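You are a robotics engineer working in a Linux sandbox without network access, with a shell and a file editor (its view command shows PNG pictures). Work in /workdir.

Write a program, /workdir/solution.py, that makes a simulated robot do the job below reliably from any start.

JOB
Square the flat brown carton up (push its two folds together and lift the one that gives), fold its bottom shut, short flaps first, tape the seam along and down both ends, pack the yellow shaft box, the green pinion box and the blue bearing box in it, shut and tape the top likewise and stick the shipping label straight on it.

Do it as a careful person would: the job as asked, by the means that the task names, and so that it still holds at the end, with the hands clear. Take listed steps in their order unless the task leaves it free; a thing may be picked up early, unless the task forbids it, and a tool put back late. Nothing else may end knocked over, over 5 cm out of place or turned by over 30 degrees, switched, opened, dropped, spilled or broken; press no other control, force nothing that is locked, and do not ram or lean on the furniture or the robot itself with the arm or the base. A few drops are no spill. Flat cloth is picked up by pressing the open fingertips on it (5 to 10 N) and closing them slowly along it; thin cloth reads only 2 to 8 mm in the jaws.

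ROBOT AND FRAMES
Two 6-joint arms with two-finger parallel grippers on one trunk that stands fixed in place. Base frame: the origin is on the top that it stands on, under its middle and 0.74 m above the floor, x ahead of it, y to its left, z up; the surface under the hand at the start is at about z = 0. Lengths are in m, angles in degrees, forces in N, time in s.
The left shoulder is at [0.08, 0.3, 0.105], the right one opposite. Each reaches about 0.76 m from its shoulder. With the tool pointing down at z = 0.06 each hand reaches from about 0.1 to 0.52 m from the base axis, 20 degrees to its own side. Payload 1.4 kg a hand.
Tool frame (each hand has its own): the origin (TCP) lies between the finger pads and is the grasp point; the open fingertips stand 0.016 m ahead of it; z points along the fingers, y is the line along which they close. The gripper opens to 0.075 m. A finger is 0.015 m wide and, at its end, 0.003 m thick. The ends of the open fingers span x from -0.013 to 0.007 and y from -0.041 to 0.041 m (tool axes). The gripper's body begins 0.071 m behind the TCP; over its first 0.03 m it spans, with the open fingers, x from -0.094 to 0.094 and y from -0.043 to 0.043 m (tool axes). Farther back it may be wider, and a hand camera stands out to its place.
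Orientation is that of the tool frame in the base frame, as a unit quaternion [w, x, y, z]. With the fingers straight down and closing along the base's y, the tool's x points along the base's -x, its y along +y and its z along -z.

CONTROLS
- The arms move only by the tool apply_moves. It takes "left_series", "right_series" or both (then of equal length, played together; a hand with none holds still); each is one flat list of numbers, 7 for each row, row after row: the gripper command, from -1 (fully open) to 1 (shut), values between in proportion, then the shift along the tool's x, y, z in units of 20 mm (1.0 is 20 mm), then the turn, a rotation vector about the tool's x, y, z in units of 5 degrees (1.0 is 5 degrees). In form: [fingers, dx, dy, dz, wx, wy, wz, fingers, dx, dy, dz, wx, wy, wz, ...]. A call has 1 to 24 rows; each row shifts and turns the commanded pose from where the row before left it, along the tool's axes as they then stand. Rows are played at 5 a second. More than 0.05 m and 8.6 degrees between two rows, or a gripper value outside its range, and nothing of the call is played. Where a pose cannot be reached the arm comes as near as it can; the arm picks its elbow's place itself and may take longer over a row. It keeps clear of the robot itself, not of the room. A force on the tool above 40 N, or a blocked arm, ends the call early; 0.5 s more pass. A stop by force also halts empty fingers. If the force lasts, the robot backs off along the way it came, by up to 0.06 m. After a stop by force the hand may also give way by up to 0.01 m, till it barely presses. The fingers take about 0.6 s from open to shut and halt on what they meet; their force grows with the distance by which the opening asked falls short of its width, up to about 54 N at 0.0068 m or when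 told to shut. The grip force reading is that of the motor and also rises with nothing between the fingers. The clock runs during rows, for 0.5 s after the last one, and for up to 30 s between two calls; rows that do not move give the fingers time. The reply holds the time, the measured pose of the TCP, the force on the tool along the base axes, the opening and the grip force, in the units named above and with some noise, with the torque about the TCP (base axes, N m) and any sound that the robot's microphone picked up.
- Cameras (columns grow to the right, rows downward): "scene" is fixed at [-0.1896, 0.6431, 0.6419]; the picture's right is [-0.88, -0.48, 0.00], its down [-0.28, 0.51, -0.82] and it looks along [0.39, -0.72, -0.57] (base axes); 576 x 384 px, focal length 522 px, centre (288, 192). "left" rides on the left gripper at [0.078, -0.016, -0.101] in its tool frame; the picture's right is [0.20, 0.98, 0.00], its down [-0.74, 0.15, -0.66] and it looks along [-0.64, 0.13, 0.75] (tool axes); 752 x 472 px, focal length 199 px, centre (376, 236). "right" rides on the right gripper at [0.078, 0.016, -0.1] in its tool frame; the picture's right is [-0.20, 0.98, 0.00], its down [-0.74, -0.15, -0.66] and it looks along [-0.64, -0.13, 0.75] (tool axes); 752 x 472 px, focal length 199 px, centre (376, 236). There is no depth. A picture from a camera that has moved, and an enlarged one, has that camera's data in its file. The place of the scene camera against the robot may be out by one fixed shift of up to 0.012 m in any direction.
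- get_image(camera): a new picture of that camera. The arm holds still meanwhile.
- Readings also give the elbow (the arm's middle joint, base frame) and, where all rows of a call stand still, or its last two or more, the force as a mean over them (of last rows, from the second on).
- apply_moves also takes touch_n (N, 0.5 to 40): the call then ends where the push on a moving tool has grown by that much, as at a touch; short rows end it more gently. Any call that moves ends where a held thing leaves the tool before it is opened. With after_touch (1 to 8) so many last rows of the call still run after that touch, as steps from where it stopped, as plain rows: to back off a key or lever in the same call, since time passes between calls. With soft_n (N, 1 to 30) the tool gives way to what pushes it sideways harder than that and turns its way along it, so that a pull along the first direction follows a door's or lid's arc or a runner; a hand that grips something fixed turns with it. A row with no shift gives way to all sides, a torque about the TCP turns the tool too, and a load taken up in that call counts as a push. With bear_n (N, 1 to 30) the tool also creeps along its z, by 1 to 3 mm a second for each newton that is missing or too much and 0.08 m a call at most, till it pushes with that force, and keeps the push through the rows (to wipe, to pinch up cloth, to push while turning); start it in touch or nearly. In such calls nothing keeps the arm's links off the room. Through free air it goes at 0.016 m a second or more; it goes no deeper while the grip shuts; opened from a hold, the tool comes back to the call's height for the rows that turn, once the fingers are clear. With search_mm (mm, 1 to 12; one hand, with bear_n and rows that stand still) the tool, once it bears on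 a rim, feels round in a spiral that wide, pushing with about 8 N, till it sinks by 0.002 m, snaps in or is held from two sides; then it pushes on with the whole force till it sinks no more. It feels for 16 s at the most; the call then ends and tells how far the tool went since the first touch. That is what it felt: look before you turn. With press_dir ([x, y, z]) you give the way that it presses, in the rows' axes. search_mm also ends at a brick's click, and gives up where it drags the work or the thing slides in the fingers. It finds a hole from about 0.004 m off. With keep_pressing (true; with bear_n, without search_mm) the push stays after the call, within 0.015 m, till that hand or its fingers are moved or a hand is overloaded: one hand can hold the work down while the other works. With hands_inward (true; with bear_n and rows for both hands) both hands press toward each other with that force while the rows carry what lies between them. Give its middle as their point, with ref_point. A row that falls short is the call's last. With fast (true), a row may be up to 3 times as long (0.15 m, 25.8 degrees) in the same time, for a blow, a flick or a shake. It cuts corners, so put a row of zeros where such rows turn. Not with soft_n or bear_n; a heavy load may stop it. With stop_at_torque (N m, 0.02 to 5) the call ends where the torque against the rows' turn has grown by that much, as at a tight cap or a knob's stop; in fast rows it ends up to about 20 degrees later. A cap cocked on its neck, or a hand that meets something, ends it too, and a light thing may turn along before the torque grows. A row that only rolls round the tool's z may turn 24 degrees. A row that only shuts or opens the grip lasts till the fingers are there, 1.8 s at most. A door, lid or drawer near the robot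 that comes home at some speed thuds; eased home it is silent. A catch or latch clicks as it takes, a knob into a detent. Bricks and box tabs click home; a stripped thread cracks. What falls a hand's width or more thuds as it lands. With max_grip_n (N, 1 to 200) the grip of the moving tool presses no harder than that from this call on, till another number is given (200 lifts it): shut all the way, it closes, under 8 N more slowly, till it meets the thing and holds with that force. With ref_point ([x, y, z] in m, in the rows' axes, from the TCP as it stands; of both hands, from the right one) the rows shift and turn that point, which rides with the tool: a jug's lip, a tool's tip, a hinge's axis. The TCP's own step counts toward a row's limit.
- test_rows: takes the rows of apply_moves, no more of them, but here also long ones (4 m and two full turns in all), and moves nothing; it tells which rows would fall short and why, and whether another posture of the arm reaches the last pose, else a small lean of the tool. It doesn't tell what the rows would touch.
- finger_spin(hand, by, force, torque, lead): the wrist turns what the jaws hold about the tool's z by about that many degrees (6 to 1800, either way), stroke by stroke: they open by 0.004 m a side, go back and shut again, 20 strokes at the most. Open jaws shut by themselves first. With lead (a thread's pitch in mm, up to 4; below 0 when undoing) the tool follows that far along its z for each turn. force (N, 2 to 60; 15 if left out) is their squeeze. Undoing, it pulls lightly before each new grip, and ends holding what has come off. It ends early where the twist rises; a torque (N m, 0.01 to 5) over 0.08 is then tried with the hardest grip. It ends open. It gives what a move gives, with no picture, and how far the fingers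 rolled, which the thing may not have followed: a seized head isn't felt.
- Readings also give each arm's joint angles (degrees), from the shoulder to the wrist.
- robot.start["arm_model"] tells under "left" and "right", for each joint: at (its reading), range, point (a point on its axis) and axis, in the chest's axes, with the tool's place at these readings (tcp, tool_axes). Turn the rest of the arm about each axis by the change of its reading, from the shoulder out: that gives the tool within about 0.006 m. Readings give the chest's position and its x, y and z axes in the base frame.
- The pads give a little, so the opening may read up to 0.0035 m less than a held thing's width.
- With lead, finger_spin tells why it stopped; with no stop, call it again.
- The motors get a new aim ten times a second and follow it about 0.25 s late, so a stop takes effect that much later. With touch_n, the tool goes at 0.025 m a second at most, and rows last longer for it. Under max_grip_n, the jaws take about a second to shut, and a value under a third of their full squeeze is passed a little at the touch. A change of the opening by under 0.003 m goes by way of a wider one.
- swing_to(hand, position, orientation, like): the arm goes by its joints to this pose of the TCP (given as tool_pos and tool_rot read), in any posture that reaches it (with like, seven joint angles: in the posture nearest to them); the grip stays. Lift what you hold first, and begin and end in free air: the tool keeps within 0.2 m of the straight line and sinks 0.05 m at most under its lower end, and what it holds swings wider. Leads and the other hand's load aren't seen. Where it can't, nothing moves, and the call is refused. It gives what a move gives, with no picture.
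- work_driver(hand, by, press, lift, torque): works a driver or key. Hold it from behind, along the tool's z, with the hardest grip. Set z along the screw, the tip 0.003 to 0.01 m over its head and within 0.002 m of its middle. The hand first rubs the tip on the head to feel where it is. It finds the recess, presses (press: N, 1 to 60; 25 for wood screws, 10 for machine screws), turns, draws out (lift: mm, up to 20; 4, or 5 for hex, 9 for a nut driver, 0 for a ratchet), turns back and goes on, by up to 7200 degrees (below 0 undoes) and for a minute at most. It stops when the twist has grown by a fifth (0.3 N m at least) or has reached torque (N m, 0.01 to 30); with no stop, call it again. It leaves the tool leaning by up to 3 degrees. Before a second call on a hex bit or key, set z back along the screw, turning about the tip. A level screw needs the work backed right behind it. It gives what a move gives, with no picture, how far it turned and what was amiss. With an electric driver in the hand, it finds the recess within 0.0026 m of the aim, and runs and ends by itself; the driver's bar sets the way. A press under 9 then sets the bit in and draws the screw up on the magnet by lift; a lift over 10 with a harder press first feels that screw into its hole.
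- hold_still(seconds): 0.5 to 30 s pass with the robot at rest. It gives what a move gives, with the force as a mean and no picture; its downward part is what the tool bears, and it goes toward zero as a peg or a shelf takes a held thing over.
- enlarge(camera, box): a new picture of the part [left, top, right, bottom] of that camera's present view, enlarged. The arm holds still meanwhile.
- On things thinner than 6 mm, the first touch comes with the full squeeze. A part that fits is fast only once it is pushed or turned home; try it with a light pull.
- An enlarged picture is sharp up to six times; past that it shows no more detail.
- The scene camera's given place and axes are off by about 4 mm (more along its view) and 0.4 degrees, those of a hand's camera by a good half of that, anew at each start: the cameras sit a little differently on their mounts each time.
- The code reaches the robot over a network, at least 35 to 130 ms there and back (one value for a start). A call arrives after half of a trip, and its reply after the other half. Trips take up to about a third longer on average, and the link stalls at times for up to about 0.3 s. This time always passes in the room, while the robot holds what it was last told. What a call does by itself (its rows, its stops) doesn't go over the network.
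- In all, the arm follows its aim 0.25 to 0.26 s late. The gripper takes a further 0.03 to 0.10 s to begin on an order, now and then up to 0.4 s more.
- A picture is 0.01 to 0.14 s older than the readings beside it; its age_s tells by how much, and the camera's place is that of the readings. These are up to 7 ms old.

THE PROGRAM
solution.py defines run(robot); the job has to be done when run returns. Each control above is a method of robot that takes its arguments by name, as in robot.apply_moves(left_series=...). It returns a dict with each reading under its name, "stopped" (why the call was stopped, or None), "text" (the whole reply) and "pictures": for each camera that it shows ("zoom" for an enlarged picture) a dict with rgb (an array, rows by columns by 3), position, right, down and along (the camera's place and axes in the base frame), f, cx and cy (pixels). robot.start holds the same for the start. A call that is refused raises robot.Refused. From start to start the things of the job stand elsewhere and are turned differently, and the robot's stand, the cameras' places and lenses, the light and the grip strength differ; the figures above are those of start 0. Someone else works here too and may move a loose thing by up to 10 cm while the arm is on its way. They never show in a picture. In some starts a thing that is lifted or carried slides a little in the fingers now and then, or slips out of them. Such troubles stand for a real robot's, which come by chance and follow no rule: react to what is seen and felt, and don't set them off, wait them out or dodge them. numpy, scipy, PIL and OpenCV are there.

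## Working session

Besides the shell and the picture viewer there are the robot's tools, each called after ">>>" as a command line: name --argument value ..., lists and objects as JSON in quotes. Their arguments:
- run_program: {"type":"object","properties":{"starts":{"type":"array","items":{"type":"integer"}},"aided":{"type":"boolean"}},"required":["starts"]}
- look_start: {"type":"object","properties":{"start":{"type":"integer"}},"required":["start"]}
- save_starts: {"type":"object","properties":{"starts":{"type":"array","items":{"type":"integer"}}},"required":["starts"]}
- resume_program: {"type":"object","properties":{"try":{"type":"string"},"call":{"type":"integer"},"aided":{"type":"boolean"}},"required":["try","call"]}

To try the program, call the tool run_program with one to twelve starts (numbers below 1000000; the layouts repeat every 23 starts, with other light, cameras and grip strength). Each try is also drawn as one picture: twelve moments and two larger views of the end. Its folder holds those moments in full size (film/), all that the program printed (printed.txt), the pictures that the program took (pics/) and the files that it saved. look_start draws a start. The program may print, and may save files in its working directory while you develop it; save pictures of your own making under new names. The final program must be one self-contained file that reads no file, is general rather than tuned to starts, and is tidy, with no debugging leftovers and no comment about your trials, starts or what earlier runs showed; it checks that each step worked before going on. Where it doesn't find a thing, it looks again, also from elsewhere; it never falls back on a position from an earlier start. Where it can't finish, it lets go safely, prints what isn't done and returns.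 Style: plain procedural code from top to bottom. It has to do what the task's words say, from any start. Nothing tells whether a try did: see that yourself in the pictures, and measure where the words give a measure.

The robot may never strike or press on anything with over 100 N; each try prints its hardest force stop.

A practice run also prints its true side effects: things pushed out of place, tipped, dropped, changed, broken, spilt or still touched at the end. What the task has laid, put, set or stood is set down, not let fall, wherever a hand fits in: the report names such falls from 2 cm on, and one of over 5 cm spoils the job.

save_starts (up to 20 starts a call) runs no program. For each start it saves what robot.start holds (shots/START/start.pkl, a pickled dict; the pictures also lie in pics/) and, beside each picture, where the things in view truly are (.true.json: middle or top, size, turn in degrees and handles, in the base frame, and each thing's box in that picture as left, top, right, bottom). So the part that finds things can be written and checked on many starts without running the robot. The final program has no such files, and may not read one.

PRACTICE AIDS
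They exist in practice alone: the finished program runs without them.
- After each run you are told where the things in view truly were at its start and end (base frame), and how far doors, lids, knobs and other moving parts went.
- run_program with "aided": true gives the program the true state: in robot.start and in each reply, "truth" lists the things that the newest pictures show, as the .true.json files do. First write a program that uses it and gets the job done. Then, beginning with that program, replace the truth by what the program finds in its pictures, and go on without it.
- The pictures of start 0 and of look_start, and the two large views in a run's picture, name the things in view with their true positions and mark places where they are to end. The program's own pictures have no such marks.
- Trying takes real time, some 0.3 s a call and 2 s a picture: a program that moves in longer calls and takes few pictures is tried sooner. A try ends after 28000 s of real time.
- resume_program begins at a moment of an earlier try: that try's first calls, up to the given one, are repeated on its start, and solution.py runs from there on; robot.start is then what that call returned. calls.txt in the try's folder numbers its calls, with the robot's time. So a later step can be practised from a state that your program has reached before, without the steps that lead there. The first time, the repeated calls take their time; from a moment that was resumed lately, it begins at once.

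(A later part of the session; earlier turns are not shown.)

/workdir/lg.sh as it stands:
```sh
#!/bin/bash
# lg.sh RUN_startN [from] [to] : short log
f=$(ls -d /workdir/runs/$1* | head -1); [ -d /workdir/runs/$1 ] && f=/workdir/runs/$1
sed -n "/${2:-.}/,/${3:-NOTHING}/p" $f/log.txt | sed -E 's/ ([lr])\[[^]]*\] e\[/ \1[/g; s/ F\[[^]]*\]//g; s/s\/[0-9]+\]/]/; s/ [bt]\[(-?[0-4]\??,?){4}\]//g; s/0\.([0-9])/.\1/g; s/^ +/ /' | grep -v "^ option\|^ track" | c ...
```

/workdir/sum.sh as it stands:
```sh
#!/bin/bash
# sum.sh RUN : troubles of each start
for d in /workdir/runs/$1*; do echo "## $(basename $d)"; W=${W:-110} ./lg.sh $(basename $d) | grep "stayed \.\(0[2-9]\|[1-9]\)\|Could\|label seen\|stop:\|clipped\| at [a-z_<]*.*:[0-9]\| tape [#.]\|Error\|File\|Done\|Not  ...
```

```bash
cd /workdir; ./sum.sh 069
```

```text
## 069_start0
TEXT 186 left hand out of reach, approached as far as the arm can: row 7 (row 7: the arm would meet the other;stop: out of reach, approached as far as the arm can: row 7 (row 7: the arm would meet the other arm; short b;TEXT 186 left hand out of reach, approached as far as the arm can: row 1 (row 1: the arm would meet the other;stop: out of reach, approached as far as the arm can: row 1 (row 1: the arm would meet the other arm; short b;TEXT 187 left hand out of reach, approached as far as the arm can: row 1 (row 1: the arm would meet the other;stop: out of reach, approached as far as the arm can: row 1 (row 1: the arm would meet the other arm; short b;Could not make room: the left arm met something on its way.;at make_room:2204 pass_gun:2193 with_gun:1993 take_gun:1843 travel:622;TEXT 188 right hand out of reach, approached as far as the arm can: row 1 (row 1: the arm would meet the othe;stop: out of reach, approached as far as the arm can: row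 1 (row 1: the arm would meet the other arm; short b;TEXT 189 left hand out of reach, approached as far as the arm can: row 1 (row 1: the arm 

## 069_start12
stop: (left hand): the arm was blocked (arm near the other arm);TEXT 197 left hand out of reach, approached as far as the arm can: row 1 (row 1: the arm would meet the other;stop: out of reach, approached as far as the arm can: row 1 (row 1: the arm would meet the other arm; short b;TEXT 198 left hand out of reach, approached as far as the arm can: row 1 (row 1: the arm would meet the other;stop: out of reach, approached as far as the arm can: row 1 (row 1: the arm would meet the other arm; short b;Could not make room: the left arm met something on its way.;at make_room:2204 pass_gun:2193 with_gun:1993 take_gun:1843 travel:622;TEXT 199 right hand out of reach, approached as far as the arm can: row 3 (row 3: the arm would meet the othe;stop: out of reach, approached as far as the arm can: row 3 (row 3: the arm would meet the other arm; short b;TEXT 200 left hand out of reach, approached as far as the arm can: row 3 (row 3: the arm would meet the other;stop: out of reach, approached as far as the arm can: row 3 (row 3: the arm would meet the other arm; short b;TEXT 201 left hand out of

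## 069_start18
tape #+;tape #+..;label seen [ 88. 104.] [ 76. 100.] .0 7710;Done.;

## 069_start2
TEXT 134 left hand out of reach, approached as far as the arm can: row 5 (row 5: the arm would meet the robot;stop: out of reach, approached as far as the arm can: row 5 (row 5: the arm would meet the robot's body; shor;TEXT 203 left hand out of reach, approached as far as the arm can: row 7 (row 7: the arm would meet the other;stop: out of reach, approached as far as the arm can: row 7 (row 7: the arm would meet the other arm; short b;TEXT 204 left hand out of reach, approached as far as the arm can: row 1 (row 1: the arm would meet the other;stop: out of reach, approached as far as the arm can: row 1 (row 1: the arm would meet the other arm; short b;TEXT 204 left hand out of reach, approached as far as the arm can: row 1 (row 1: the arm would meet the other;stop: out of reach, approached as far as the arm can: row 1 (row 1: the arm would meet the other arm; short b;Could not make room: the left arm met something on its way.;at make_room:2204 pass_gun:2193 with_gun:1993 take_gun:1843 travel:622;TEXT 205 right hand out of reach, approached as far as the arm can: row 1 (row 1: the arm

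## 069_start9
stop: (right hand): the force on the tool passed its limit at 40 N (the readings are from af;tape #+;tape #+.#+;label seen [ 99. 111.] [99. 76.] .0 7617;Done.;
```

```bash
cd /workdir; wc src/*.py; cat mk.sh lg.sh sum.sh dr.sh; ls
```

```text
    40    315   2532 src/aid.py
    90    665   4962 src/calibrate.py
   200   1233   9029 src/carton.py
   126    872   7546 src/dbg.py
    28    192   1611 src/dbgtail.py
   132    827   6256 src/fit.py
   181    846   6070 src/kin.py
    98    540   4344 src/label.py
    72    257   2440 src/main.py
   419   2328  18571 src/motion.py
    92    480   3936 src/pictures.py
    61    332   2922 src/room.py
   294   1911  15393 src/see.py
   130    853   6184 src/shapes.py
   279   1761  13268 src/steps.py
   241   1423  10756 src/tape.py
  2483  14835 115820 total
#!/bin/bash
# usage: mk.sh exp.py [run call] -> solution.py = lib + debug + experiment (+ state saved at that call)
cd /workdir
cat $(cat parts.txt) src/dbg.py "$1" src/dbgtail.py > solution.py
if [ -n "$2" ]; then python3 - "$2" "$3" >> solution.py <<'P'
import sys,glob,pickle,base64,zlib
s=pickle.load(open(sorted(glob.glob(f'runs/{sys.argv[1]}*/snaps.pkl'))[-1],'rb'))[int(sys.argv[2])]
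print('SAVED =',repr(base64.b64encode(zlib.compress(s)).decode()))
P
fi
python3 -c "import ast;ast.parse(open('/workdir/solution.py').read())"
date +%T
#!/bin/bash
# lg.sh RUN_startN [from] [to] : short log
f=$(ls -d /workdir/runs/$1* | head -1); [ -d /workdir/runs/$1 ] && f=/workdir/runs/$1
sed -n "/${2:-.}/,/${3:-NOTHING}/p" $f/log.txt | sed -E 's/ ([lr])\[[^]]*\] e\[/ \1[/g; s/ F\[[^]]*\]//g; s/s\/[0-9]+\]/]/; s/ [bt]\[(-?[0-4]\??,?){4}\]//g; s/0\.([0-9])/.\1/g; s/^ +/ /' | grep -v "^ option\|^ track" | cut -c1-${W:-130}
#!/bin/bash
# sum.sh RUN : troubles of each start
for d in /workdir/runs/$1*; do echo "## $(basename $d)"; W=${W:-110} ./lg.sh $(basename $d) | grep "stayed \.\(0[2-9]\|[1-9]\)\|Could\|label seen\|stop:\|clipped\| at [a-z_<]*.*:[0-9]\| tape [#.]\|Error\|File\|Done\|Not done\|TEXT" | sed -E 's/#{12,}/#+/g; s/stopped in row [0-9]+ //; s/; the commanded.*//' | uniq -c | sed 's/^ *1 //; s/^ *//' | tr '\n' ';' | cut -c1-${C:-1100}; echo; done
#!/bin/bash
timeout 500 python3 /workdir/dry.py "$@" 2>&1 | grep -v "^\[\|touch\|settle\|pick\| set " | sed -E 's/pair [0-9]+ [0-9]+ cost/P/; s/option (l|r)[a-z]+ [0-9]+ cost/\1/; s/margin /m/; s/room /r/; s/== call [0-9]+:/==/; s/\b0\././g' | cut -c1-130 | tr '\n' '|' | sed 's/  */ /g'; echo
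cal.py
cal058.pkl
dr.sh
dry.py
ed.py
exp
fitarm.py
fitk.py
lg.sh
mk.sh
off.py
parts.txt
pics
pr.sh
runs
sheet.py
shots
solution.py
sq.py
src
start0
sum.sh
t.py
tl.sh
v
```

```bash
cd /workdir; cat src/room.py src/main.py src/motion.py
```

```text
# ---------------------------------------------------------------- making room, and putting things back

def move_leaflet(goal):
    """Slide it by the two ends of its foot plate."""
    spots = {hand: np.column_stack(grid((-0.02, 0.02, 0.06), side * (LEAFLET_FOOT[1] / 2 - 0.022), 0.002)) for hand, side in SIDE.items()}
    for _ in range(4):
        before = PLACE[LEAFLET]
        if gap(before, goal)[0] < 0.02 and gap(before, goal)[1] < 6:
            return
        slide_flat(before, goal, spots, leaflet_blocks)
        put_leaflet(goal)
        see_leaflet(overview() + [take("scene")], [blend(before, goal, s) for s in np.linspace(0, 1, 5)])
    raise Trouble("the leaflet does not slide")


def gun_lying(x, y, yaw):
    """The gun's pose on the table, given by the place where it is held."""
    return flat_pose(x, y, yaw, GUN_LEVEL) @ pose(-GUN_HOLD[:3, 3] * (1, 1, 0))


def pass_gun(giver, goal):
    """Get the gun to a place on the other hand's side, by way of a spot that both hands reach."""
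    if SIDE[giver] * (PLACE[GUN] @ GUN_HOLD)[1, 3] > 0.1:
        spots = np.array([gun_lying(*place) for place in zip(*grid(np.arange(0.22, 0.39, 0.02), np.arange(-0.08, 0.09, 0.02), range(120, 241, 10)))])
        cost = np.exp(-off_blocks(np.array([carried(G, GUN_BALLS) for G in spots]), things(GUN)) / 0.02)
        for hand in SIDE:
            ways = np.array([[T, *gun_lifted(hand, T)] for T in spots @ GUN_HOLD])
            lifted = np.array([carried(T @ inv(GUN_HOLD), GUN_BALLS) for T in ways[:, -1]])
            cost += awkwardness(hand, ways, 0.06, but=[GUN]) + np.exp(-off_blocks(lifted, things(GUN)) / 0.02)
        print("   hand over", (spots[cost.argmin()] @ GUN_HOLD)[:2, 3], round(bearing(spots[cost.argmin()][:3, 0])), cost.min().round(2))  # DBG
        STATE["gun rest"] = spots[cost.argmin()]
        with_gun(giver)
    if gap(PLACE[GUN], goal)[0] > 0.05:
        STATE["gun rest"] = goal
        with_gun(OTHER[giver])


def make_room():
    """Clear the work place, and lay the gun where the hand that tapes can take it."""
    for name in BOXES:
        if np.min(SIDE[STATE["packer"]] * outline(PLACE[name], BOXES[name])[:, 1]) < 0.27:
            set_aside(name)
    if LEAFLET in PLACE:
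        move_leaflet(STATE["edge"] @ pose((-0.135, min(STATE["homes"][LEAFLET][1, 3], -0.15), 0)))
    if nearer_hand(STATE["homes"][GUN][:3, 3]) != TAPER:
        pass_gun(HOLDER, gun_lying(0.48, 0.34, -90))


def put_things_back():
    """Undo what was done to make room; the carton has to give way for that."""
    gun_passed = nearer_hand(STATE["gun home"][:3, 3]) != TAPER
    if gun_passed or LEAFLET in PLACE:
        bring(shifted(level_pose(75), (-0.03, 0.2, 0)))
    if gun_passed:
        pass_gun(TAPER, STATE["gun home"])
    if LEAFLET in PLACE:
        see_leaflet(overview() + [take("scene")], [PLACE[LEAFLET]])
        move_leaflet(STATE["homes"][LEAFLET])
    let_go()


# ---------------------------------------------------------------- the job

def stand_bottom_up():
    if abs(CARTON["K"][2, 1]) > 0.9:
        square_up()
    turn_over(lying_pose(), lying_pose() @ pose(-0.03 * X, rot(X, -90)))


def stand_upright():
    """End over end, in two goes."""
    taped = STATE.setdefault("taped", taping_pose())
    R = STATE.setdefault("bottom up", level_pose(0)[:3, :3])
    turn_over(taped, pose(WORK + 0.042 * X, rot(Y, 90) @ R), pose(WORK, rot(Z, packing_heading()) @ rot(Y, 180) @ R))


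def let_go():
    """Take the hands off the work and put down what they hold."""
    draw_back()
    if "gun rest" in STATE:
        with_gun(STATE["gun hand"])
    if len(LOAD[STATE["packer"]]):
        set_box_down(*STATE["picked"])
    for hand in SIDE:
        travel(hand, rest_pose(hand))


STEPS = [("find the things", survey),
         ("make room", make_room),
         ("square the carton up", square_up),
         ("stand it bottom up", stand_bottom_up),
         ("fold the bottom shut", fold_shut),
         ("tape the bottom", tape_seam),
         ("stand it upright", stand_upright),
         ("pack the boxes", pack),
         ("fold the top shut", fold_shut),
         ("tape the top", tape_seam),
         ("stick the label on", stick_label),
         ("put things back", put_things_back)]


def attempt(what, step):
    """Do a step; when it goes wrong, let go, look again and begin it anew. Tells whether it got done."""
    troubles = Trouble, STATE["robot"].Refused
    for tried in range(4):
        try:
            if tried and step is not survey:
                see_carton()
            step()
            return True
        except troubles as trouble:
            print(f"Could not {what}: {trouble}.")
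            import traceback; print("      at", *[f"{f.name}:{f.lineno}" for f in traceback.extract_tb(trouble.__traceback__)][1:])  # DBG
            mark("trouble")  # DBG
            if tried >= STATE.get("patience", 9): return False  # DBG
        try:
            let_go()
        except troubles as trouble:
            print(f"Could not let go: {trouble}.")
    return False


def run(robot):
    connect(robot)
    STATE.update(packer=HOLDER, packed=set())
    for k, (what, step) in enumerate(STEPS):
        if not attempt(what, step):
            print("Not done:", ", ".join(what for what, _ in STEPS[k:]))
            return
        mark(what)  # DBG
    print("Done.")


# ---------------------------------------------------------------- moving

STATE = {}
AIM, TOLD, GRIP = {}, {}, {}        # for each hand: the pose wanted, the pose told to the motors, the opening
LOAD, WEIGHT = {}, {}               # for each hand: balls that fill what it holds, and its weight
HOME, EYE = {}, {}                  # for each hand: its pose as read at the start, and its camera's pose on it
WORLD = {}                          # for each thing: the blocks to keep clear of
STIFFNESS = np.array([80.0, 80.0, 80.0, 10.0, 10.0, 10.0])     # of the joints, N m per radian


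class Slipped(Trouble):
    """A held thing left the fingers."""


class NoRoom(Trouble):
    """No posture of the arm will do."""


def note(reply):
    STATE["reply"], STATE["still"] = reply, False
    return reply


def pause(seconds):
    note(STATE["robot"].hold_still(seconds=seconds))
    STATE["still"] = True


def reading(hand, reply):
    w, x, y, z = reply[hand + "_tool_rot"]
    return pose(reply[hand + "_tool_pos"], Rotation.from_quat([x, y, z, w]).as_matrix())


def tool(hand):
    return as_true(hand, reading(hand, STATE["reply"]))


def opening(hand):
    return STATE["reply"][hand + "_width"]


def force(hand):
    reply = STATE["reply"]
    return np.array(reply.get(hand + "_mean force", reply[hand + "_ft_force"]))


def lag(hand, point=TIP):
    """How far a point of the tool is from where it was told to be."""
    return at(tool(hand), point) - at(AIM[hand], point)


def carrying(hand, balls=np.zeros((0, 4)), weight=0.0):
    LOAD[hand], WEIGHT[hand] = balls, weight


def connect(robot):
    STATE["robot"] = robot
    note(robot.start)
    for hand in SIDE:
        carrying(hand)
        set_aim(hand, tool(hand))
        GRIP[hand], HOME[hand] = 0.075, reading(hand, robot.start)
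        if hand not in robot.start["pictures"]: continue  # DBG
        EYE[hand] = inv(HOME[hand]) @ given_pose(robot.start["pictures"][hand])


def placing(point, R, local=TIP):
    """The tool pose with axes R that brings a point of the tool to a place."""
    return pose(point - R @ np.asarray(local, float), R)


def reachable(hand, T):
    """The pose itself, or the one that the joints' limits allow in its stead."""
    q, margin = inverse(hand, T)
    if margin >= 0.5:
        return T
    print("clipped", hand, T[:3, 3].round(3), q.round(0), round(margin, 1))  # DBG
    if margin < -15:
        raise Trouble(f"the {hand} arm does not reach")
    low, high = joint_limits(hand)
    low[2] = 24
    return forward(hand, np.clip(q, low + 0.6, high - 0.6))[0]


def pressing(hand, T, *loads):
    """The command that makes the soft arm stand at T while it exerts forces, each given with its point."""
    q = inverse(hand, T)[0]
    _, (shoulder, elbow, wrist, centre) = forward(hand, q)
    across = heading(q[0] + 90)
    axes = np.array([Z, across, across, across, unit(np.cross(centre - wrist, across)), -T[:3, 2]])
    points = np.array([arm_base(hand), shoulder, elbow, wrist, centre, centre])
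    torque = sum(np.cross(axes, point - points) @ push for point, push in loads)
    low, high = joint_limits(hand)
    return forward(hand, np.clip(q + np.degrees(torque / STIFFNESS), low + 1, high - 1))[0]


def with_load(hand, T, sign=1):
    """The command that makes up for the weight of what the hand holds (or, with -1, the outcome of a command)."""
    return pressing(hand, T, (at(T, LOAD[hand][:, :3].mean(0)), sign * WEIGHT[hand] * Z)) if WEIGHT[hand] else T


def command(hand, T):
    return as_read(hand, with_load(hand, T))


def set_aim(hand, T):
    AIM[hand], TOLD[hand] = T, command(hand, T)


def aim_after_stop(hand, path, why):
    """Where the hand is now told to be, after a call was ended early."""
    number, here = re.search(r"row (\d+)", why), tool(hand)
    k = min(int(number.group(1)) if number else len(path), len(path) - 1)
    along = [blend(path[i - 1], path[i], s) for i in range(max(1, k - 2), k + 1) for s in np.linspace(0, 1, 21)]
    if "out of reach" in why:
        return here if min(gap(T, here)[0] for T in along[-21:]) < 0.015 else along[-11]
    nearest = min(along, key=lambda T: np.hypot(*(np.array(gap(T, here)) * (1, 0.001))))
    if "row's line" in why:
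        return nearest
    # Told to stay where it was, a loaded hand has sunk since then, unless it rests on something.
    sunk = [blend(here, with_load(hand, here), s) for s in np.linspace(0, 1, 11)]
    return with_load(hand, min(sunk, key=lambda T: min(gap(T, U)[0] for U in along[::4])), -1)


def row(hand, before, after):
    step = inv(before) @ after
    return [float(v) for v in (1 - GRIP[hand] / 0.0375, *(step[:3, 3] / 0.02), *(np.degrees(rotvec(step[:3, :3])) / 5))]


def play(tracks, **options):
    """Play equally long lists of poses, one pose a row. Returns why it stopped early, or None."""
    if any(WEIGHT[hand] for hand in tracks):
        options["fast"] = True      # In plain rows, an arm that sags under the gun may count as blocked.
    count = len(next(iter(tracks.values())))
    size = int(np.ceil(count / np.ceil(count / 24)))
    for first in range(0, count, size):
        series, paths = {}, {}
        for hand, poses in tracks.items():
            paths[hand] = [AIM[hand]] + [reachable(hand, T) for T in poses[first:first + size]]
            rows = []
            for T in paths[hand][1:]:
                T = command(hand, T)
                stride = np.max(np.array(gap(TOLD[hand], T)) / (0.049, 8.5)) / (3 if options.get("fast") else 1)
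                T = blend(TOLD[hand], T, 1 / stride) if stride > 1 else T
                rows += row(hand, TOLD[hand], T)
                TOLD[hand] = T
            series[hand + "_series"], AIM[hand] = rows, paths[hand][-1]
        reply = note(STATE["robot"].apply_moves(**series, **options))
        why = reply["stopped"] or "".join(re.findall(r"out of reach.*", reply["text"])[:1])
        for hand in SIDE:
            if why and (hand in paths or "now the measured one" in why):
                set_aim(hand, aim_after_stop(hand, paths.get(hand, [AIM[hand]] * 2), why))
        if why:
            if "as was asked" not in why: print("   stop:", why)  # DBG
            if "left the tool" in why:
                raise Slipped("it slipped out of the fingers")
            return why
    return None


def move(goals, speed=0.15, turn=35.0, **options):
    """Take one or both hands along straight lines through their poses, in step with each other."""
    goals = {hand: np.reshape(poses, (-1, 4, 4)) for hand, poses in goals.items()}
    tracks = {hand: [AIM[hand]] for hand in goals}
    for k in range(len(next(iter(goals.values())))):
        gaps = np.array([gap(tracks[hand][-1], goals[hand][k]) for hand in goals])
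        rows = max(1, int(np.ceil(5 * np.max(gaps / (speed, turn)) - 0.01)))
        for hand in goals:
            begin = tracks[hand][-1]
            tracks[hand] += [blend(begin, goals[hand][k], (i + 1) / rows) for i in range(rows)]
    return play({hand: poses[1:] for hand, poses in tracks.items()}, **options)


def go(hand, goals, speed=0.15, turn=35.0, **options):
    return move({hand: goals}, speed, turn, **options)


def nudge(hand, shift, speed=0.15, **options):
    return go(hand, shifted(AIM[hand], shift), speed, **options)


def feel(hand, T, way, before=0.012, beyond=0.018):
    """Bring the hand along a way on to what it should just touch at T; returns the shift at which it did."""
    go(hand, shifted(T, -before * way))
    depths = [-1.0]
    for _ in range(6):
        stopped = go(hand, shifted(T, beyond * way), 0.025, touch_n=5)
        depths.append((at(tool(hand), TIP) - at(T, TIP)) @ way)
        if not stopped or depths[-1] - depths[-2] < 0.002:
            break
    print("   touch", np.round(depths[1:], 4), bool(stopped))  # DBG
    return depths[-1] * way


def jaws(hand, width, **options):
    GRIP[hand] = width
    play({hand: [AIM[hand]]}, **options)
    return opening(hand)


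# ---------------------------------------------------------------- finding a way through free air

JOINT_WEIGHT = np.array([1.0, 1.0, 1.0, 0.8, 0.8, 0.6])


def gripper_balls(hand):
    return np.vstack([finger_balls(max(GRIP[hand], opening(hand))), palm_balls(hand), LOAD[hand]])


def body_now(hand):
    return arm_balls(hand, inverse(hand, tool(hand))[0], gripper_balls(hand))


def things(*but):
    return [b for name, blocks in WORLD.items() if name not in but for b in blocks]


def off_itself(hand, balls):
    """The gripper's distance from its own upper arm and foot, and the whole arm's from the mast."""
    return np.minimum.reduce([off_balls(balls[..., :-18, :], balls[..., -7:, :]), off_balls(balls[..., :-14, :], foot_balls(hand)),
                              off_blocks(balls[..., :-14, :], [foot_plate(hand)]) + 0.008, off_balls(balls, MAST)]) - 0.01


def joint_line(a, b, step):
    return np.linspace(a, b, 2 + int(np.linalg.norm((b - a) * JOINT_WEIGHT) / step))


def plan(hand, target, wanted=0.025):
    """Joint angles that lead to a target and keep clear of everything, as far as the two ends themselves do."""
    gripper, blocks, other = gripper_balls(hand), things(), body_now(OTHER[hand])
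    ends = np.array([inverse(hand, AIM[hand])[0], target])

    def room(q):
        balls = arm_balls(hand, q, gripper)
        return np.stack([off_blocks(balls[:, :-3], blocks), off_table(balls), off_balls(balls, other), off_itself(hand, balls)], -1)

    def free(q):
        away = np.linalg.norm((q[:, None] - ends) * JOINT_WEIGHT, axis=-1)
        needed = np.minimum(wanted, np.min(at_ends - 0.004 + 0.0007 * away[..., None], 1))
        back, margin = inverse(hand, forward(hand, q)[0])
        return np.all(room(q) >= needed, -1) & (np.abs(back - q).max(-1) < 1) & (margin > np.minimum(1, away.min(1) - 3))

    at_ends = room(ends)
    random, (low, high) = np.random.default_rng(0), joint_limits(hand)
    for count, spread in ((0, 0), (100, 15), (200, 30), (400, 55)):
        samples = ends[0] + random.random((count, 1)) * (ends[1] - ends[0]) + random.normal(0, spread, (count, 6))
        lifted = [inverse(hand, shifted(T, d))[0] for T in forward(hand, ends)[0] for d in (0.05 * Z, 0.12 * Z, -0.05 * T[:3, 2])]
        samples = np.clip(np.vstack([samples, lifted]), low + 3, high - 3)
        nodes = np.vstack([ends, samples[free(samples)]])
        cost = np.linalg.norm((nodes[:, None] - nodes) * JOINT_WEIGHT, axis=-1) + 8
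        tried = set()
        for _ in range(30 + 2 * count):
            before = dijkstra(cost, indices=1, return_predecessors=True)[1]
            if before[0] < 0:
                break
            path = [0]
            while path[-1] != 1:
                path.append(before[path[-1]])
            for a, b in zip(path, path[1:]):
                if (a, b) not in tried and not free(joint_line(nodes[a], nodes[b], 3.0)).all():
                    cost[a, b] = cost[b, a] = 0
                    break
                tried.add((a, b))
            else:
                return nodes[path]
    if wanted > 0.01:
        return plan(hand, target, 0.008)
    raise Trouble(f"the {hand} arm finds no free way")


def allowed(hand, poses):
    """Whether the robot would take the hand through some poses; it keeps a wide berth round the arm's foot."""
    there = forward(hand, np.linspace(*inverse(hand, [AIM[hand], poses[0]])[0], 10))[0]
    told = [TOLD[hand]] + [as_read(hand, T) for T in (*there[1:], *poses[1:])]
    rows = [v for A, B in zip(told, told[1:]) for v in row(hand, A, B)]
    return not re.search(r"row (9|\d\d)", STATE["robot"].test_rows(**{hand + "_series": rows})["text"])


def settle(hand):
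    """In free air a light hand is where it was told to be; if it seems not to be, the reckoning has strayed."""
    distance, angle = gap(tool(hand), AIM[hand])
    if distance < 0.011 and angle < 2.4:
        return False
    print(f"   settle {hand} {distance:.3f} {angle:.1f}")  # DBG
    set_aim(hand, tool(hand))
    return True


def travel(hand, goal):
    """Move a hand through free air to a pose or to joint angles; gently if it holds something."""
    target = inverse(hand, reachable(hand, goal))[0] if np.shape(goal) == (4, 4) else np.asarray(goal, float)
    loaded = len(LOAD[hand]) > 0
    stride = (0.026, 5.5) if WEIGHT[hand] else (0.04, 7.6) if loaded else (0.06, 13.0)
    strayed = False
    for _ in range(3):
        strayed = settle(hand) or strayed
        corners = plan(hand, target)
        poses = []
        for a, b in zip(corners, corners[1:]):
            fine = forward(hand, np.linspace(a, b, 11))[0]
            steps = np.array([gap(A, B) for A, B in zip(fine, fine[1:])]) / stride
            rows = int(np.ceil(max(10 * steps.max(), np.abs(b - a).max() / 14, 0.1)))
            poses += list(forward(hand, np.linspace(a, b, rows + 1)[1:])[0])
        if not play({hand: poses}, fast=not loaded):
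            if strayed and settle(hand):
                go(hand, poses[-1])
            return
        strayed = True
    raise Trouble(f"the {hand} arm met something on its way")


def raised(hand, T, height):
    """A pose so much higher, with the fingers leaning outward as far as the reach asks for."""
    across = heading(bearing(T[:3, 3] - arm_base(hand)) - 90)
    lean, yaw = grid(np.arange(0, 61, 2), np.arange(-40, 41, 5))
    options = pose(T[:3, 3] + height * Z, rot(across, lean) @ rot(Z, yaw) @ T[:3, :3])
    return options[np.argmax(np.minimum(inverse(hand, options)[1], 7) - (lean + 3 * np.abs(yaw)) / 100)]


def mirrored(hand, q):
    """A posture of the left arm, or its like for the right one."""
    return np.multiply(q, (SIDE[hand], 1, 1, 1, SIDE[hand], SIDE[hand]))


def rest_pose(hand):
    """High beside the work place, with the camera looking at it."""
    return mirrored(hand, (20, -25, 75, 80, -50, -100))


def draw_back():
    """Take the empty hands off whatever they may press on."""
    for hand in SIDE:
        if not len(LOAD[hand]) and off_blocks(body_now(hand)[:-14], things() + [block(pose(), (3, 3, 0))]) < 0.02:
            set_aim(hand, tool(hand))
            go(hand, raised(hand, AIM[hand] @ pose(-0.025 * Z), 0.02), 0.08)


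# ---------------------------------------------------------------- choosing how to hold the hand

def touching(point, R, push, width):
    """The tool poses with axes R at which the fingers, coming along push, just touch at a point."""
    balls = finger_balls(width)[:8]
    way = np.einsum("...ji,...j->...i", R, np.broadcast_to(push, R.shape[:-1]))
    ahead = np.max(way @ balls[:, :3].T + balls[:, 3], -1) - way @ TIP
    return placing(point - ahead[..., None] * push, R)


def awkwardness(hand, options, width, blocks=None, others=None, but=("carton",)):
    """For each option (a row of poses) how near it comes to joint limits and to things.

    For each pose there may be blocks that only the fingers are to touch, and the other arm's balls."""
    gripper = np.vstack([finger_balls(width), palm_balls(hand)])
    may_touch = np.maximum(0, 0.028 - 0.25 * (TIP[2] - gripper[:, 2]))
    q, margin = inverse(hand, options)
    margin = np.minimum.reduce([margin, 82 - np.abs(q[..., 4]), 170 - q[..., 2]])
    margin = np.where(np.abs(np.diff(q, axis=1)).max((1, 2), initial=0) > 75, -90, margin.min(1))
    cost = 100 - margin
    best = np.argsort(-margin)[:600]
    best = best[margin[best] > 0]
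    room = np.ones(len(best))
    for k in range(options.shape[1] if len(best) else 0):
        balls = arm_balls(hand, q[best, k], gripper)
        itself = off_itself(hand, balls)
        room = np.minimum.reduce([room, np.where(itself < 0.002, -1, itself), off_blocks(balls[:, :-3], things(*but)) - 0.002])
        balls[:, :len(gripper), 3] -= may_touch
        room = np.minimum.reduce([room, off_blocks(balls[:, :-3], blocks[k] if blocks else []), off_table(balls)])
        if others is not None:
            room = np.minimum(room, off_balls(balls, others[k]))
    cost[best] = np.exp(-margin[best] / 9) + np.exp(-np.maximum(room, -0.03) / 0.009)
    STATE["why"] = margin, dict(zip(best, room))  # DBG
    return cost


def best_option(hand, options, width, blocks=None, others=None, extra=0.0, but=("carton",)):
    cost = awkwardness(hand, options, width, blocks, others, but) + extra
    k = np.argmin(cost)
    print(f"   option {hand} {k} cost {cost[k]:.2f} margin {STATE['why'][0][k]:.0f} room {STATE['why'][1].get(k, 0):.3f}")  # DBG
    if cost[k] > 6:
        raise NoRoom(f"the {hand} hand has no room")
    return options[k]


def best_track(hand, options, width, extra):
    """For each waypoint which of its optional poses to take, so that the joints move little in between."""
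    cost = extra + np.array([awkwardness(hand, poses[:, None], width) for poses in options])
    q = inverse(hand, options)[0]
    total, before = cost[0], []
    for k in range(1, len(options)):
        steps = total[:, None] + np.sum(((q[k - 1, :, None, 3:] - q[k, None, :, 3:]) / 70) ** 2, -1)
        before.append(np.argmin(steps, 0))
        total = np.min(steps, 0) + cost[k]
    picks = [np.argmin(total)]
    for links in reversed(before):
        picks.insert(0, links[picks[0]])
    print(f"   track {hand}", np.array(picks), cost[range(len(picks)), picks].round(1))  # DBG
    if cost[range(len(picks)), picks].max() > 6:
        raise NoRoom(f"the {hand} hand has no room")
    return picks


def best_pair(options, width, blocks, extra, but=("carton",)):
    """One option for each hand, so that the two also keep clear of each other."""
    costs, picks, bodies = {}, {}, {}
    for hand in SIDE:
        cost = awkwardness(hand, options[hand], width, blocks, but=but) + extra[hand]
        order = np.argsort(cost)[:400]
        picks[hand] = np.concatenate([order[:12], order[12:60:4], order[60::16]])
        costs[hand] = cost[picks[hand]]
        gripper = np.vstack([finger_balls(width)[::2], palm_balls(hand)])
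        bodies[hand] = arm_balls(hand, inverse(hand, options[hand][picks[hand]])[0], gripper)[..., :-10, :]
    room = np.array([off_balls(body, bodies["right"]).min(-1) for body in bodies["left"]])
    total = costs["left"][:, None] + costs["right"] + np.exp(-np.maximum(room - 0.008, -0.03) / 0.009)
    i, j = np.unravel_index(np.argmin(total), total.shape)
    print(f"   pair {picks['left'][i]} {picks['right'][j]} cost {costs['left'][i]:.2f} {costs['right'][j]:.2f} room {room[i, j]:.3f}")  # DBG
    if total[i, j] > 8:
        raise NoRoom("the hands have no room")
    return {"left": options["left"][picks["left"][i]], "right": options["right"][picks["right"][j]]}
```

```bash
cd /workdir; W=150 ./lg.sh 069_start0 | cut -c1-150 | head -120
```

```text
 calibration 2451 .73 [ .1  .2  .1 -4.1 -.3  3.6] [ .1  0.  -0.  -1.4 -1.3  2.8]
== call 68: calibrated
 marks ahead 867
 saw leaflet 22 [ .39  -.152] .00 err [3 2] .2
 edge .642 1 .024
 saw tape gun 22 [ .128 -.392] .75 err [ 0 -2] -.2
 saw shipping label 22 [ .225 -.47 ] .90 err [2 2] .2
 saw yellow shaft box 22 [.247 .161] .86 err [2 2] -.1
 saw green pinion box 22 [.122 .121] .92 err [4 4] -.3
 saw blue bearing box 22 [.036 .132] .71 err [3 4] -2.2
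 carton .96 c2 [ .115 -.149  .007] 86
 slots [np.float64(.03), np.float64(.81)]
== call 70: find the things
 pick yellow shaft box 27 .14
 saw yellow shaft box left [.242 .158] .86 err [-3 -1] -1.3
[96] low: l[-2 3 1] 0d w.0350 | K[.116 -.147 .007] yaw-94 up-y~0 c2
 set yellow shaft box [.255 .38  .017] {'centre': [.255, .382, .017], 'yaw': -18.0, 'tilt': 0}
 pick green pinion box 10 .15
 saw green pinion box left [.119 .118] .91 err [1 1] .0
[110] low: l[-2 1 0] 0d w.0524 | K[.116 -.148 .007] yaw-94 up-y~0 c2
 set green pinion box [.287 .308 .015] {'centre': [.288, .308, .015], 'yaw': 9.0, 'tilt': 0}
 pick blue bearing box 10 .42
 pick blue bearing box 12 .77
 pick blue bearing box 0 .99
 pick blue bearing box 1 1.05
 pick blue bearing box 14 1.19
 saw blue bearing box left [.032 .129] .81 err [-1  1] .3
[126] low: l[1 -2 0] 1d w.0517 | K[.116 -.148 .007] yaw-94 up-y~0 c2
 set blue bearing box [.36  .308 .01 ] {'centre': [.362, .306, .01], 'yaw': 9.0, 'tilt': 0}
 pair 679 435 cost .14 .29 room .367
 touch [-.005  -.0048] True
 touch [-.0021 -.0021] True
[147] dragged: l[3 -17 29] 5d r[-3 9 22] 4d | K[.116 -.148 .007] yaw-94 up-y~0 c2
 saw leaflet 3 [ .517 -.164] .00 err [ 6 -5] .1
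 hand over [.34 .04] 120 1.81
 saw tape gun right [ .126 -.391] .88 err [ 0 -1] .3
 settle right .016 3.6
 settle right .034 3.7
 saw tape gun right [.28  .219] .85 err [ 4 -1] .2
 TEXT 186 left hand out of reach, approached as far as the arm can: row 7 (row 7: the arm would meet the other arm; short by .034 m and 6.0 degrees)
 stop: out of reach, approached as far as the arm can: row 7 (row 7: the arm would meet the other arm; short by .034 m and 6.0 degrees)
 TEXT 186 left hand out of reach, approached as far as the arm can: row 1 (row 1: the arm would meet the other arm; short by .037 m and 6.0 degrees)
 stop: out of reach, approached as far as the arm can: row 1 (row 1: the arm would meet the other arm; short by .037 m and 6.0 degrees)
 TEXT 187 left hand out of reach, approached as far as the arm can: row 1 (row 1: the arm would meet the other arm; short by .044 m and 7.0 degrees)
 stop: out of reach, approached as far as the arm can: row 1 (row 1: the arm would meet the other arm; short by .044 m and 7.0 degrees)
Could not make room: the left arm met something on its way.
 at make_room:2204 pass_gun:2193 with_gun:1993 take_gun:1843 travel:622
== call 145: trouble
 TEXT 188 right hand out of reach, approached as far as the arm can: row 1 (row 1: the arm would meet the other arm; short by .015 m and 3.0 degrees)
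 stop: out of reach, approached as far as the arm can: row 1 (row 1: the arm would meet the other arm; short by .015 m and 3.0 degrees)
 TEXT 189 left hand out of reach, approached as far as the arm can: row 1 (row 1: the arm would meet the other arm; short by .044 m and 7.0 degrees)
 stop: out of reach, approached as far as the arm can: row 1 (row 1: the arm would meet the other arm; short by .044 m and 7.0 degrees)
 TEXT 190 left hand out of reach, approached as far as the arm can: row 1 (row 1: the arm would meet the other arm; short by .043 m and 7.0 degrees)
 stop: out of reach, approached as far as the arm can: row 1 (row 1: the arm would meet the other arm; short by .043 m and 7.0 degrees)
 TEXT 190 left hand out of reach, approached as far as the arm can: row 1 (row 1: the arm would meet the other arm; short by .041 m and 7.0 degrees)
 stop: out of reach, approached as far as the arm can: row 1 (row 1: the arm would meet the other arm; short by .041 m and 7.0 degrees)
Could not let go: the left arm met something on its way.
 carton .99 c2 [ .116 -.153  .007] -95
 saw tape gun left [.28  .216] .89 err [ 4 -4] .2
 saw tape gun left [.44  .161] .83 err [0 4] .7
== call 169: make room
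 pair 401 540 cost -.01 .09 room .081
 touch [-.0016 -.0015] True
 touch [-.0007 -.0005] True
[239] dragged: l[-4 -3 6] 1d r[-19 1 6] 4d | K[.242 -.111 .007] yaw-91 up-y~0 c2
 carton .99 c2 err [ 1 -4  0] [0 0 0] c.0
 touch [-.0029 -.0024] True
 touch [-.007  -.0049 -.0047] True
 touch [.0391] False
[266] in: l[-2 0 4] 1d r[0 -1 -1] 0d | K[.242 -.111 .007] yaw-91 up-y~0 c2
[267] up: r[3 -1 -1] 1d | K[.242 -.111 .007] yaw-91 up-y~0 c2
[268] up: r[2 0 -1] 1d | K[.242 -.111 .007] yaw-91 up-y~0 c2
[269] up: r[-1 0 -3] 1d | K[.242 -.111 .007] yaw-91 up-y~0 c2
[270] up: r[1 1 -2] 1d | K[.242 -.111 .007] yaw-91 up-y~0 c2
[271] up: r[-2 1 -2] 1d | K[.242 -.111 .007] yaw-91 up-y~0 c2
[272] up: r[-1 0 -1] 0d | K[.242 -.111 .007] yaw-91 up-y~0 c2
[274] up: r[0 1 -2] 1d | K[.242 -.111 .007] yaw-91 up-y~0 c2
[275] up: r[0 1 0] 0d | K[.242 -.111 .007] yaw-91 up-y~0 c2
[286] 136: l[-1 0 4] 1d r[-4 0 0] 0d | K[.242 -.111 .007] yaw-91 up-y~0 c2
 carton .98 c2 err [ 1 -4  0] [0 0 0] c.0
[298] rest: | K[.242 -.111 .007] yaw-91 up-y~0 c2
 touch [-.002  -.0021] True
 touch [.0057 .0056] True
 touch [.0144 .0141] True
[317] in: l[-3 -1 4] 1d r[0 0 0] 2d | K[.242 -.104 .007] yaw-90 up-y~0 c2
[318] up: r[5 -16 -4] 6d | K[.243 -.104 .007] yaw-90 up-y~0 c2
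[319] up: r[6 -23 -7] 7d | K[.242 -.104 .011] yaw-90 up-y~1 c2
[320] up: r[9 -33 -14] 10d | K[.242 -.103 .018] yaw-90 up-y~2 c4
[322] up: r[6 -31 -11] 10d | K[.242 -.098 .032] yaw-90 up-y~0 c20
 TEXT 323 the right upper arm leant on something, up to 6 N
[323] up: r[13 -35 -10] 11d | K[.245 -.091 .047] yaw-89 up-y~4 c23 b[0?,3,-2,6]
 TEXT 324 the right upper arm leant on something, up to 9 N
[324] up: r[7 -4 0] 3d | K[.255 -.101 .007] yaw-86 up-y~0 c2
[325] up: r[-2 3 1] 1d | K[.255 -.101 .007] yaw-86 up-y~0 c2
[327] up: r[-4 1 0] 1d | K[.255 -.101 .007] yaw-86 up-y~0 c2
[338] 136: l[-2 0 5] 1d r[-5 2 2] 1d | K[.255 -.104 .008] yaw-86 up-y~0 c3
 carton .98 c2 err [ 2 -4 -1] [0 0 0] c-.7
[349] rest: | K[.255 -.104 .008] yaw-86 up-y~0 c3
 pair 40 1903 cost -.01 -.11 room .131
 touch [.0005 .0006] True
 touch [-.0007 -.0006] True
[365] dragged: l[-3 6 5] 2d r[17 9 9] 5d | K[.243 -.123 .007] yaw-93 up-y~0 c2
 carton .99 c2 err [ 1 -4  0] [0 0 0] c.0
 touch [-.0021 -.0023] True
 touch [-.0019 -.0021] True
 touch [.0419] False
[390] in: l[-4 2 4] 2d r[0 2 0] 2d | K[.243 -.122 .007] yaw-92 up-y~0 c2
[392] up: r[2 1 1] 1d | K[.243 -.122 .007] yaw-92 up-y~0 c2
[393] up: r[1 2 1] 1d | K[.243 -.122 .007] yaw-92 up-y~0 c2
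[394] up: r[-1 1 -1] 2d | K[.243 -.122 .007] yaw-92 up-y~0 c2
[395] up: r[0 2 -1] 2d | K[.243 -.122 .007] yaw-92 up-y~0 c2
[396] up: r[-2 2 2] 2d | K[.243 -.122 .007] yaw-92 up-y~0 c2
[397] up: r[-4 1 -1] 1d | K[.243 -.122 .007] yaw-92 up-y~0 c2
[399] up: r[-3 2 1] 2d | K[.243 -.122 .007] yaw-92 up-y~0 c2
[400] up: r[-5 2 2] 2d | K[.243 -.122 .007] yaw-92 up-y~0 c2
[411] 136: l[-3 1 4] 2d r[-9 -1 2] 2d | K[.243 -.122 .007] yaw-92 up-y~0 c2
 carton .98 c2 err [ 1 -5  0] [0 0 0] c.0
[422] rest: | K[.243 -.122 .007] yaw-92 up-y~0 c2
 settle left .011 2.3
 touch [-.0025 -.0024] True
```

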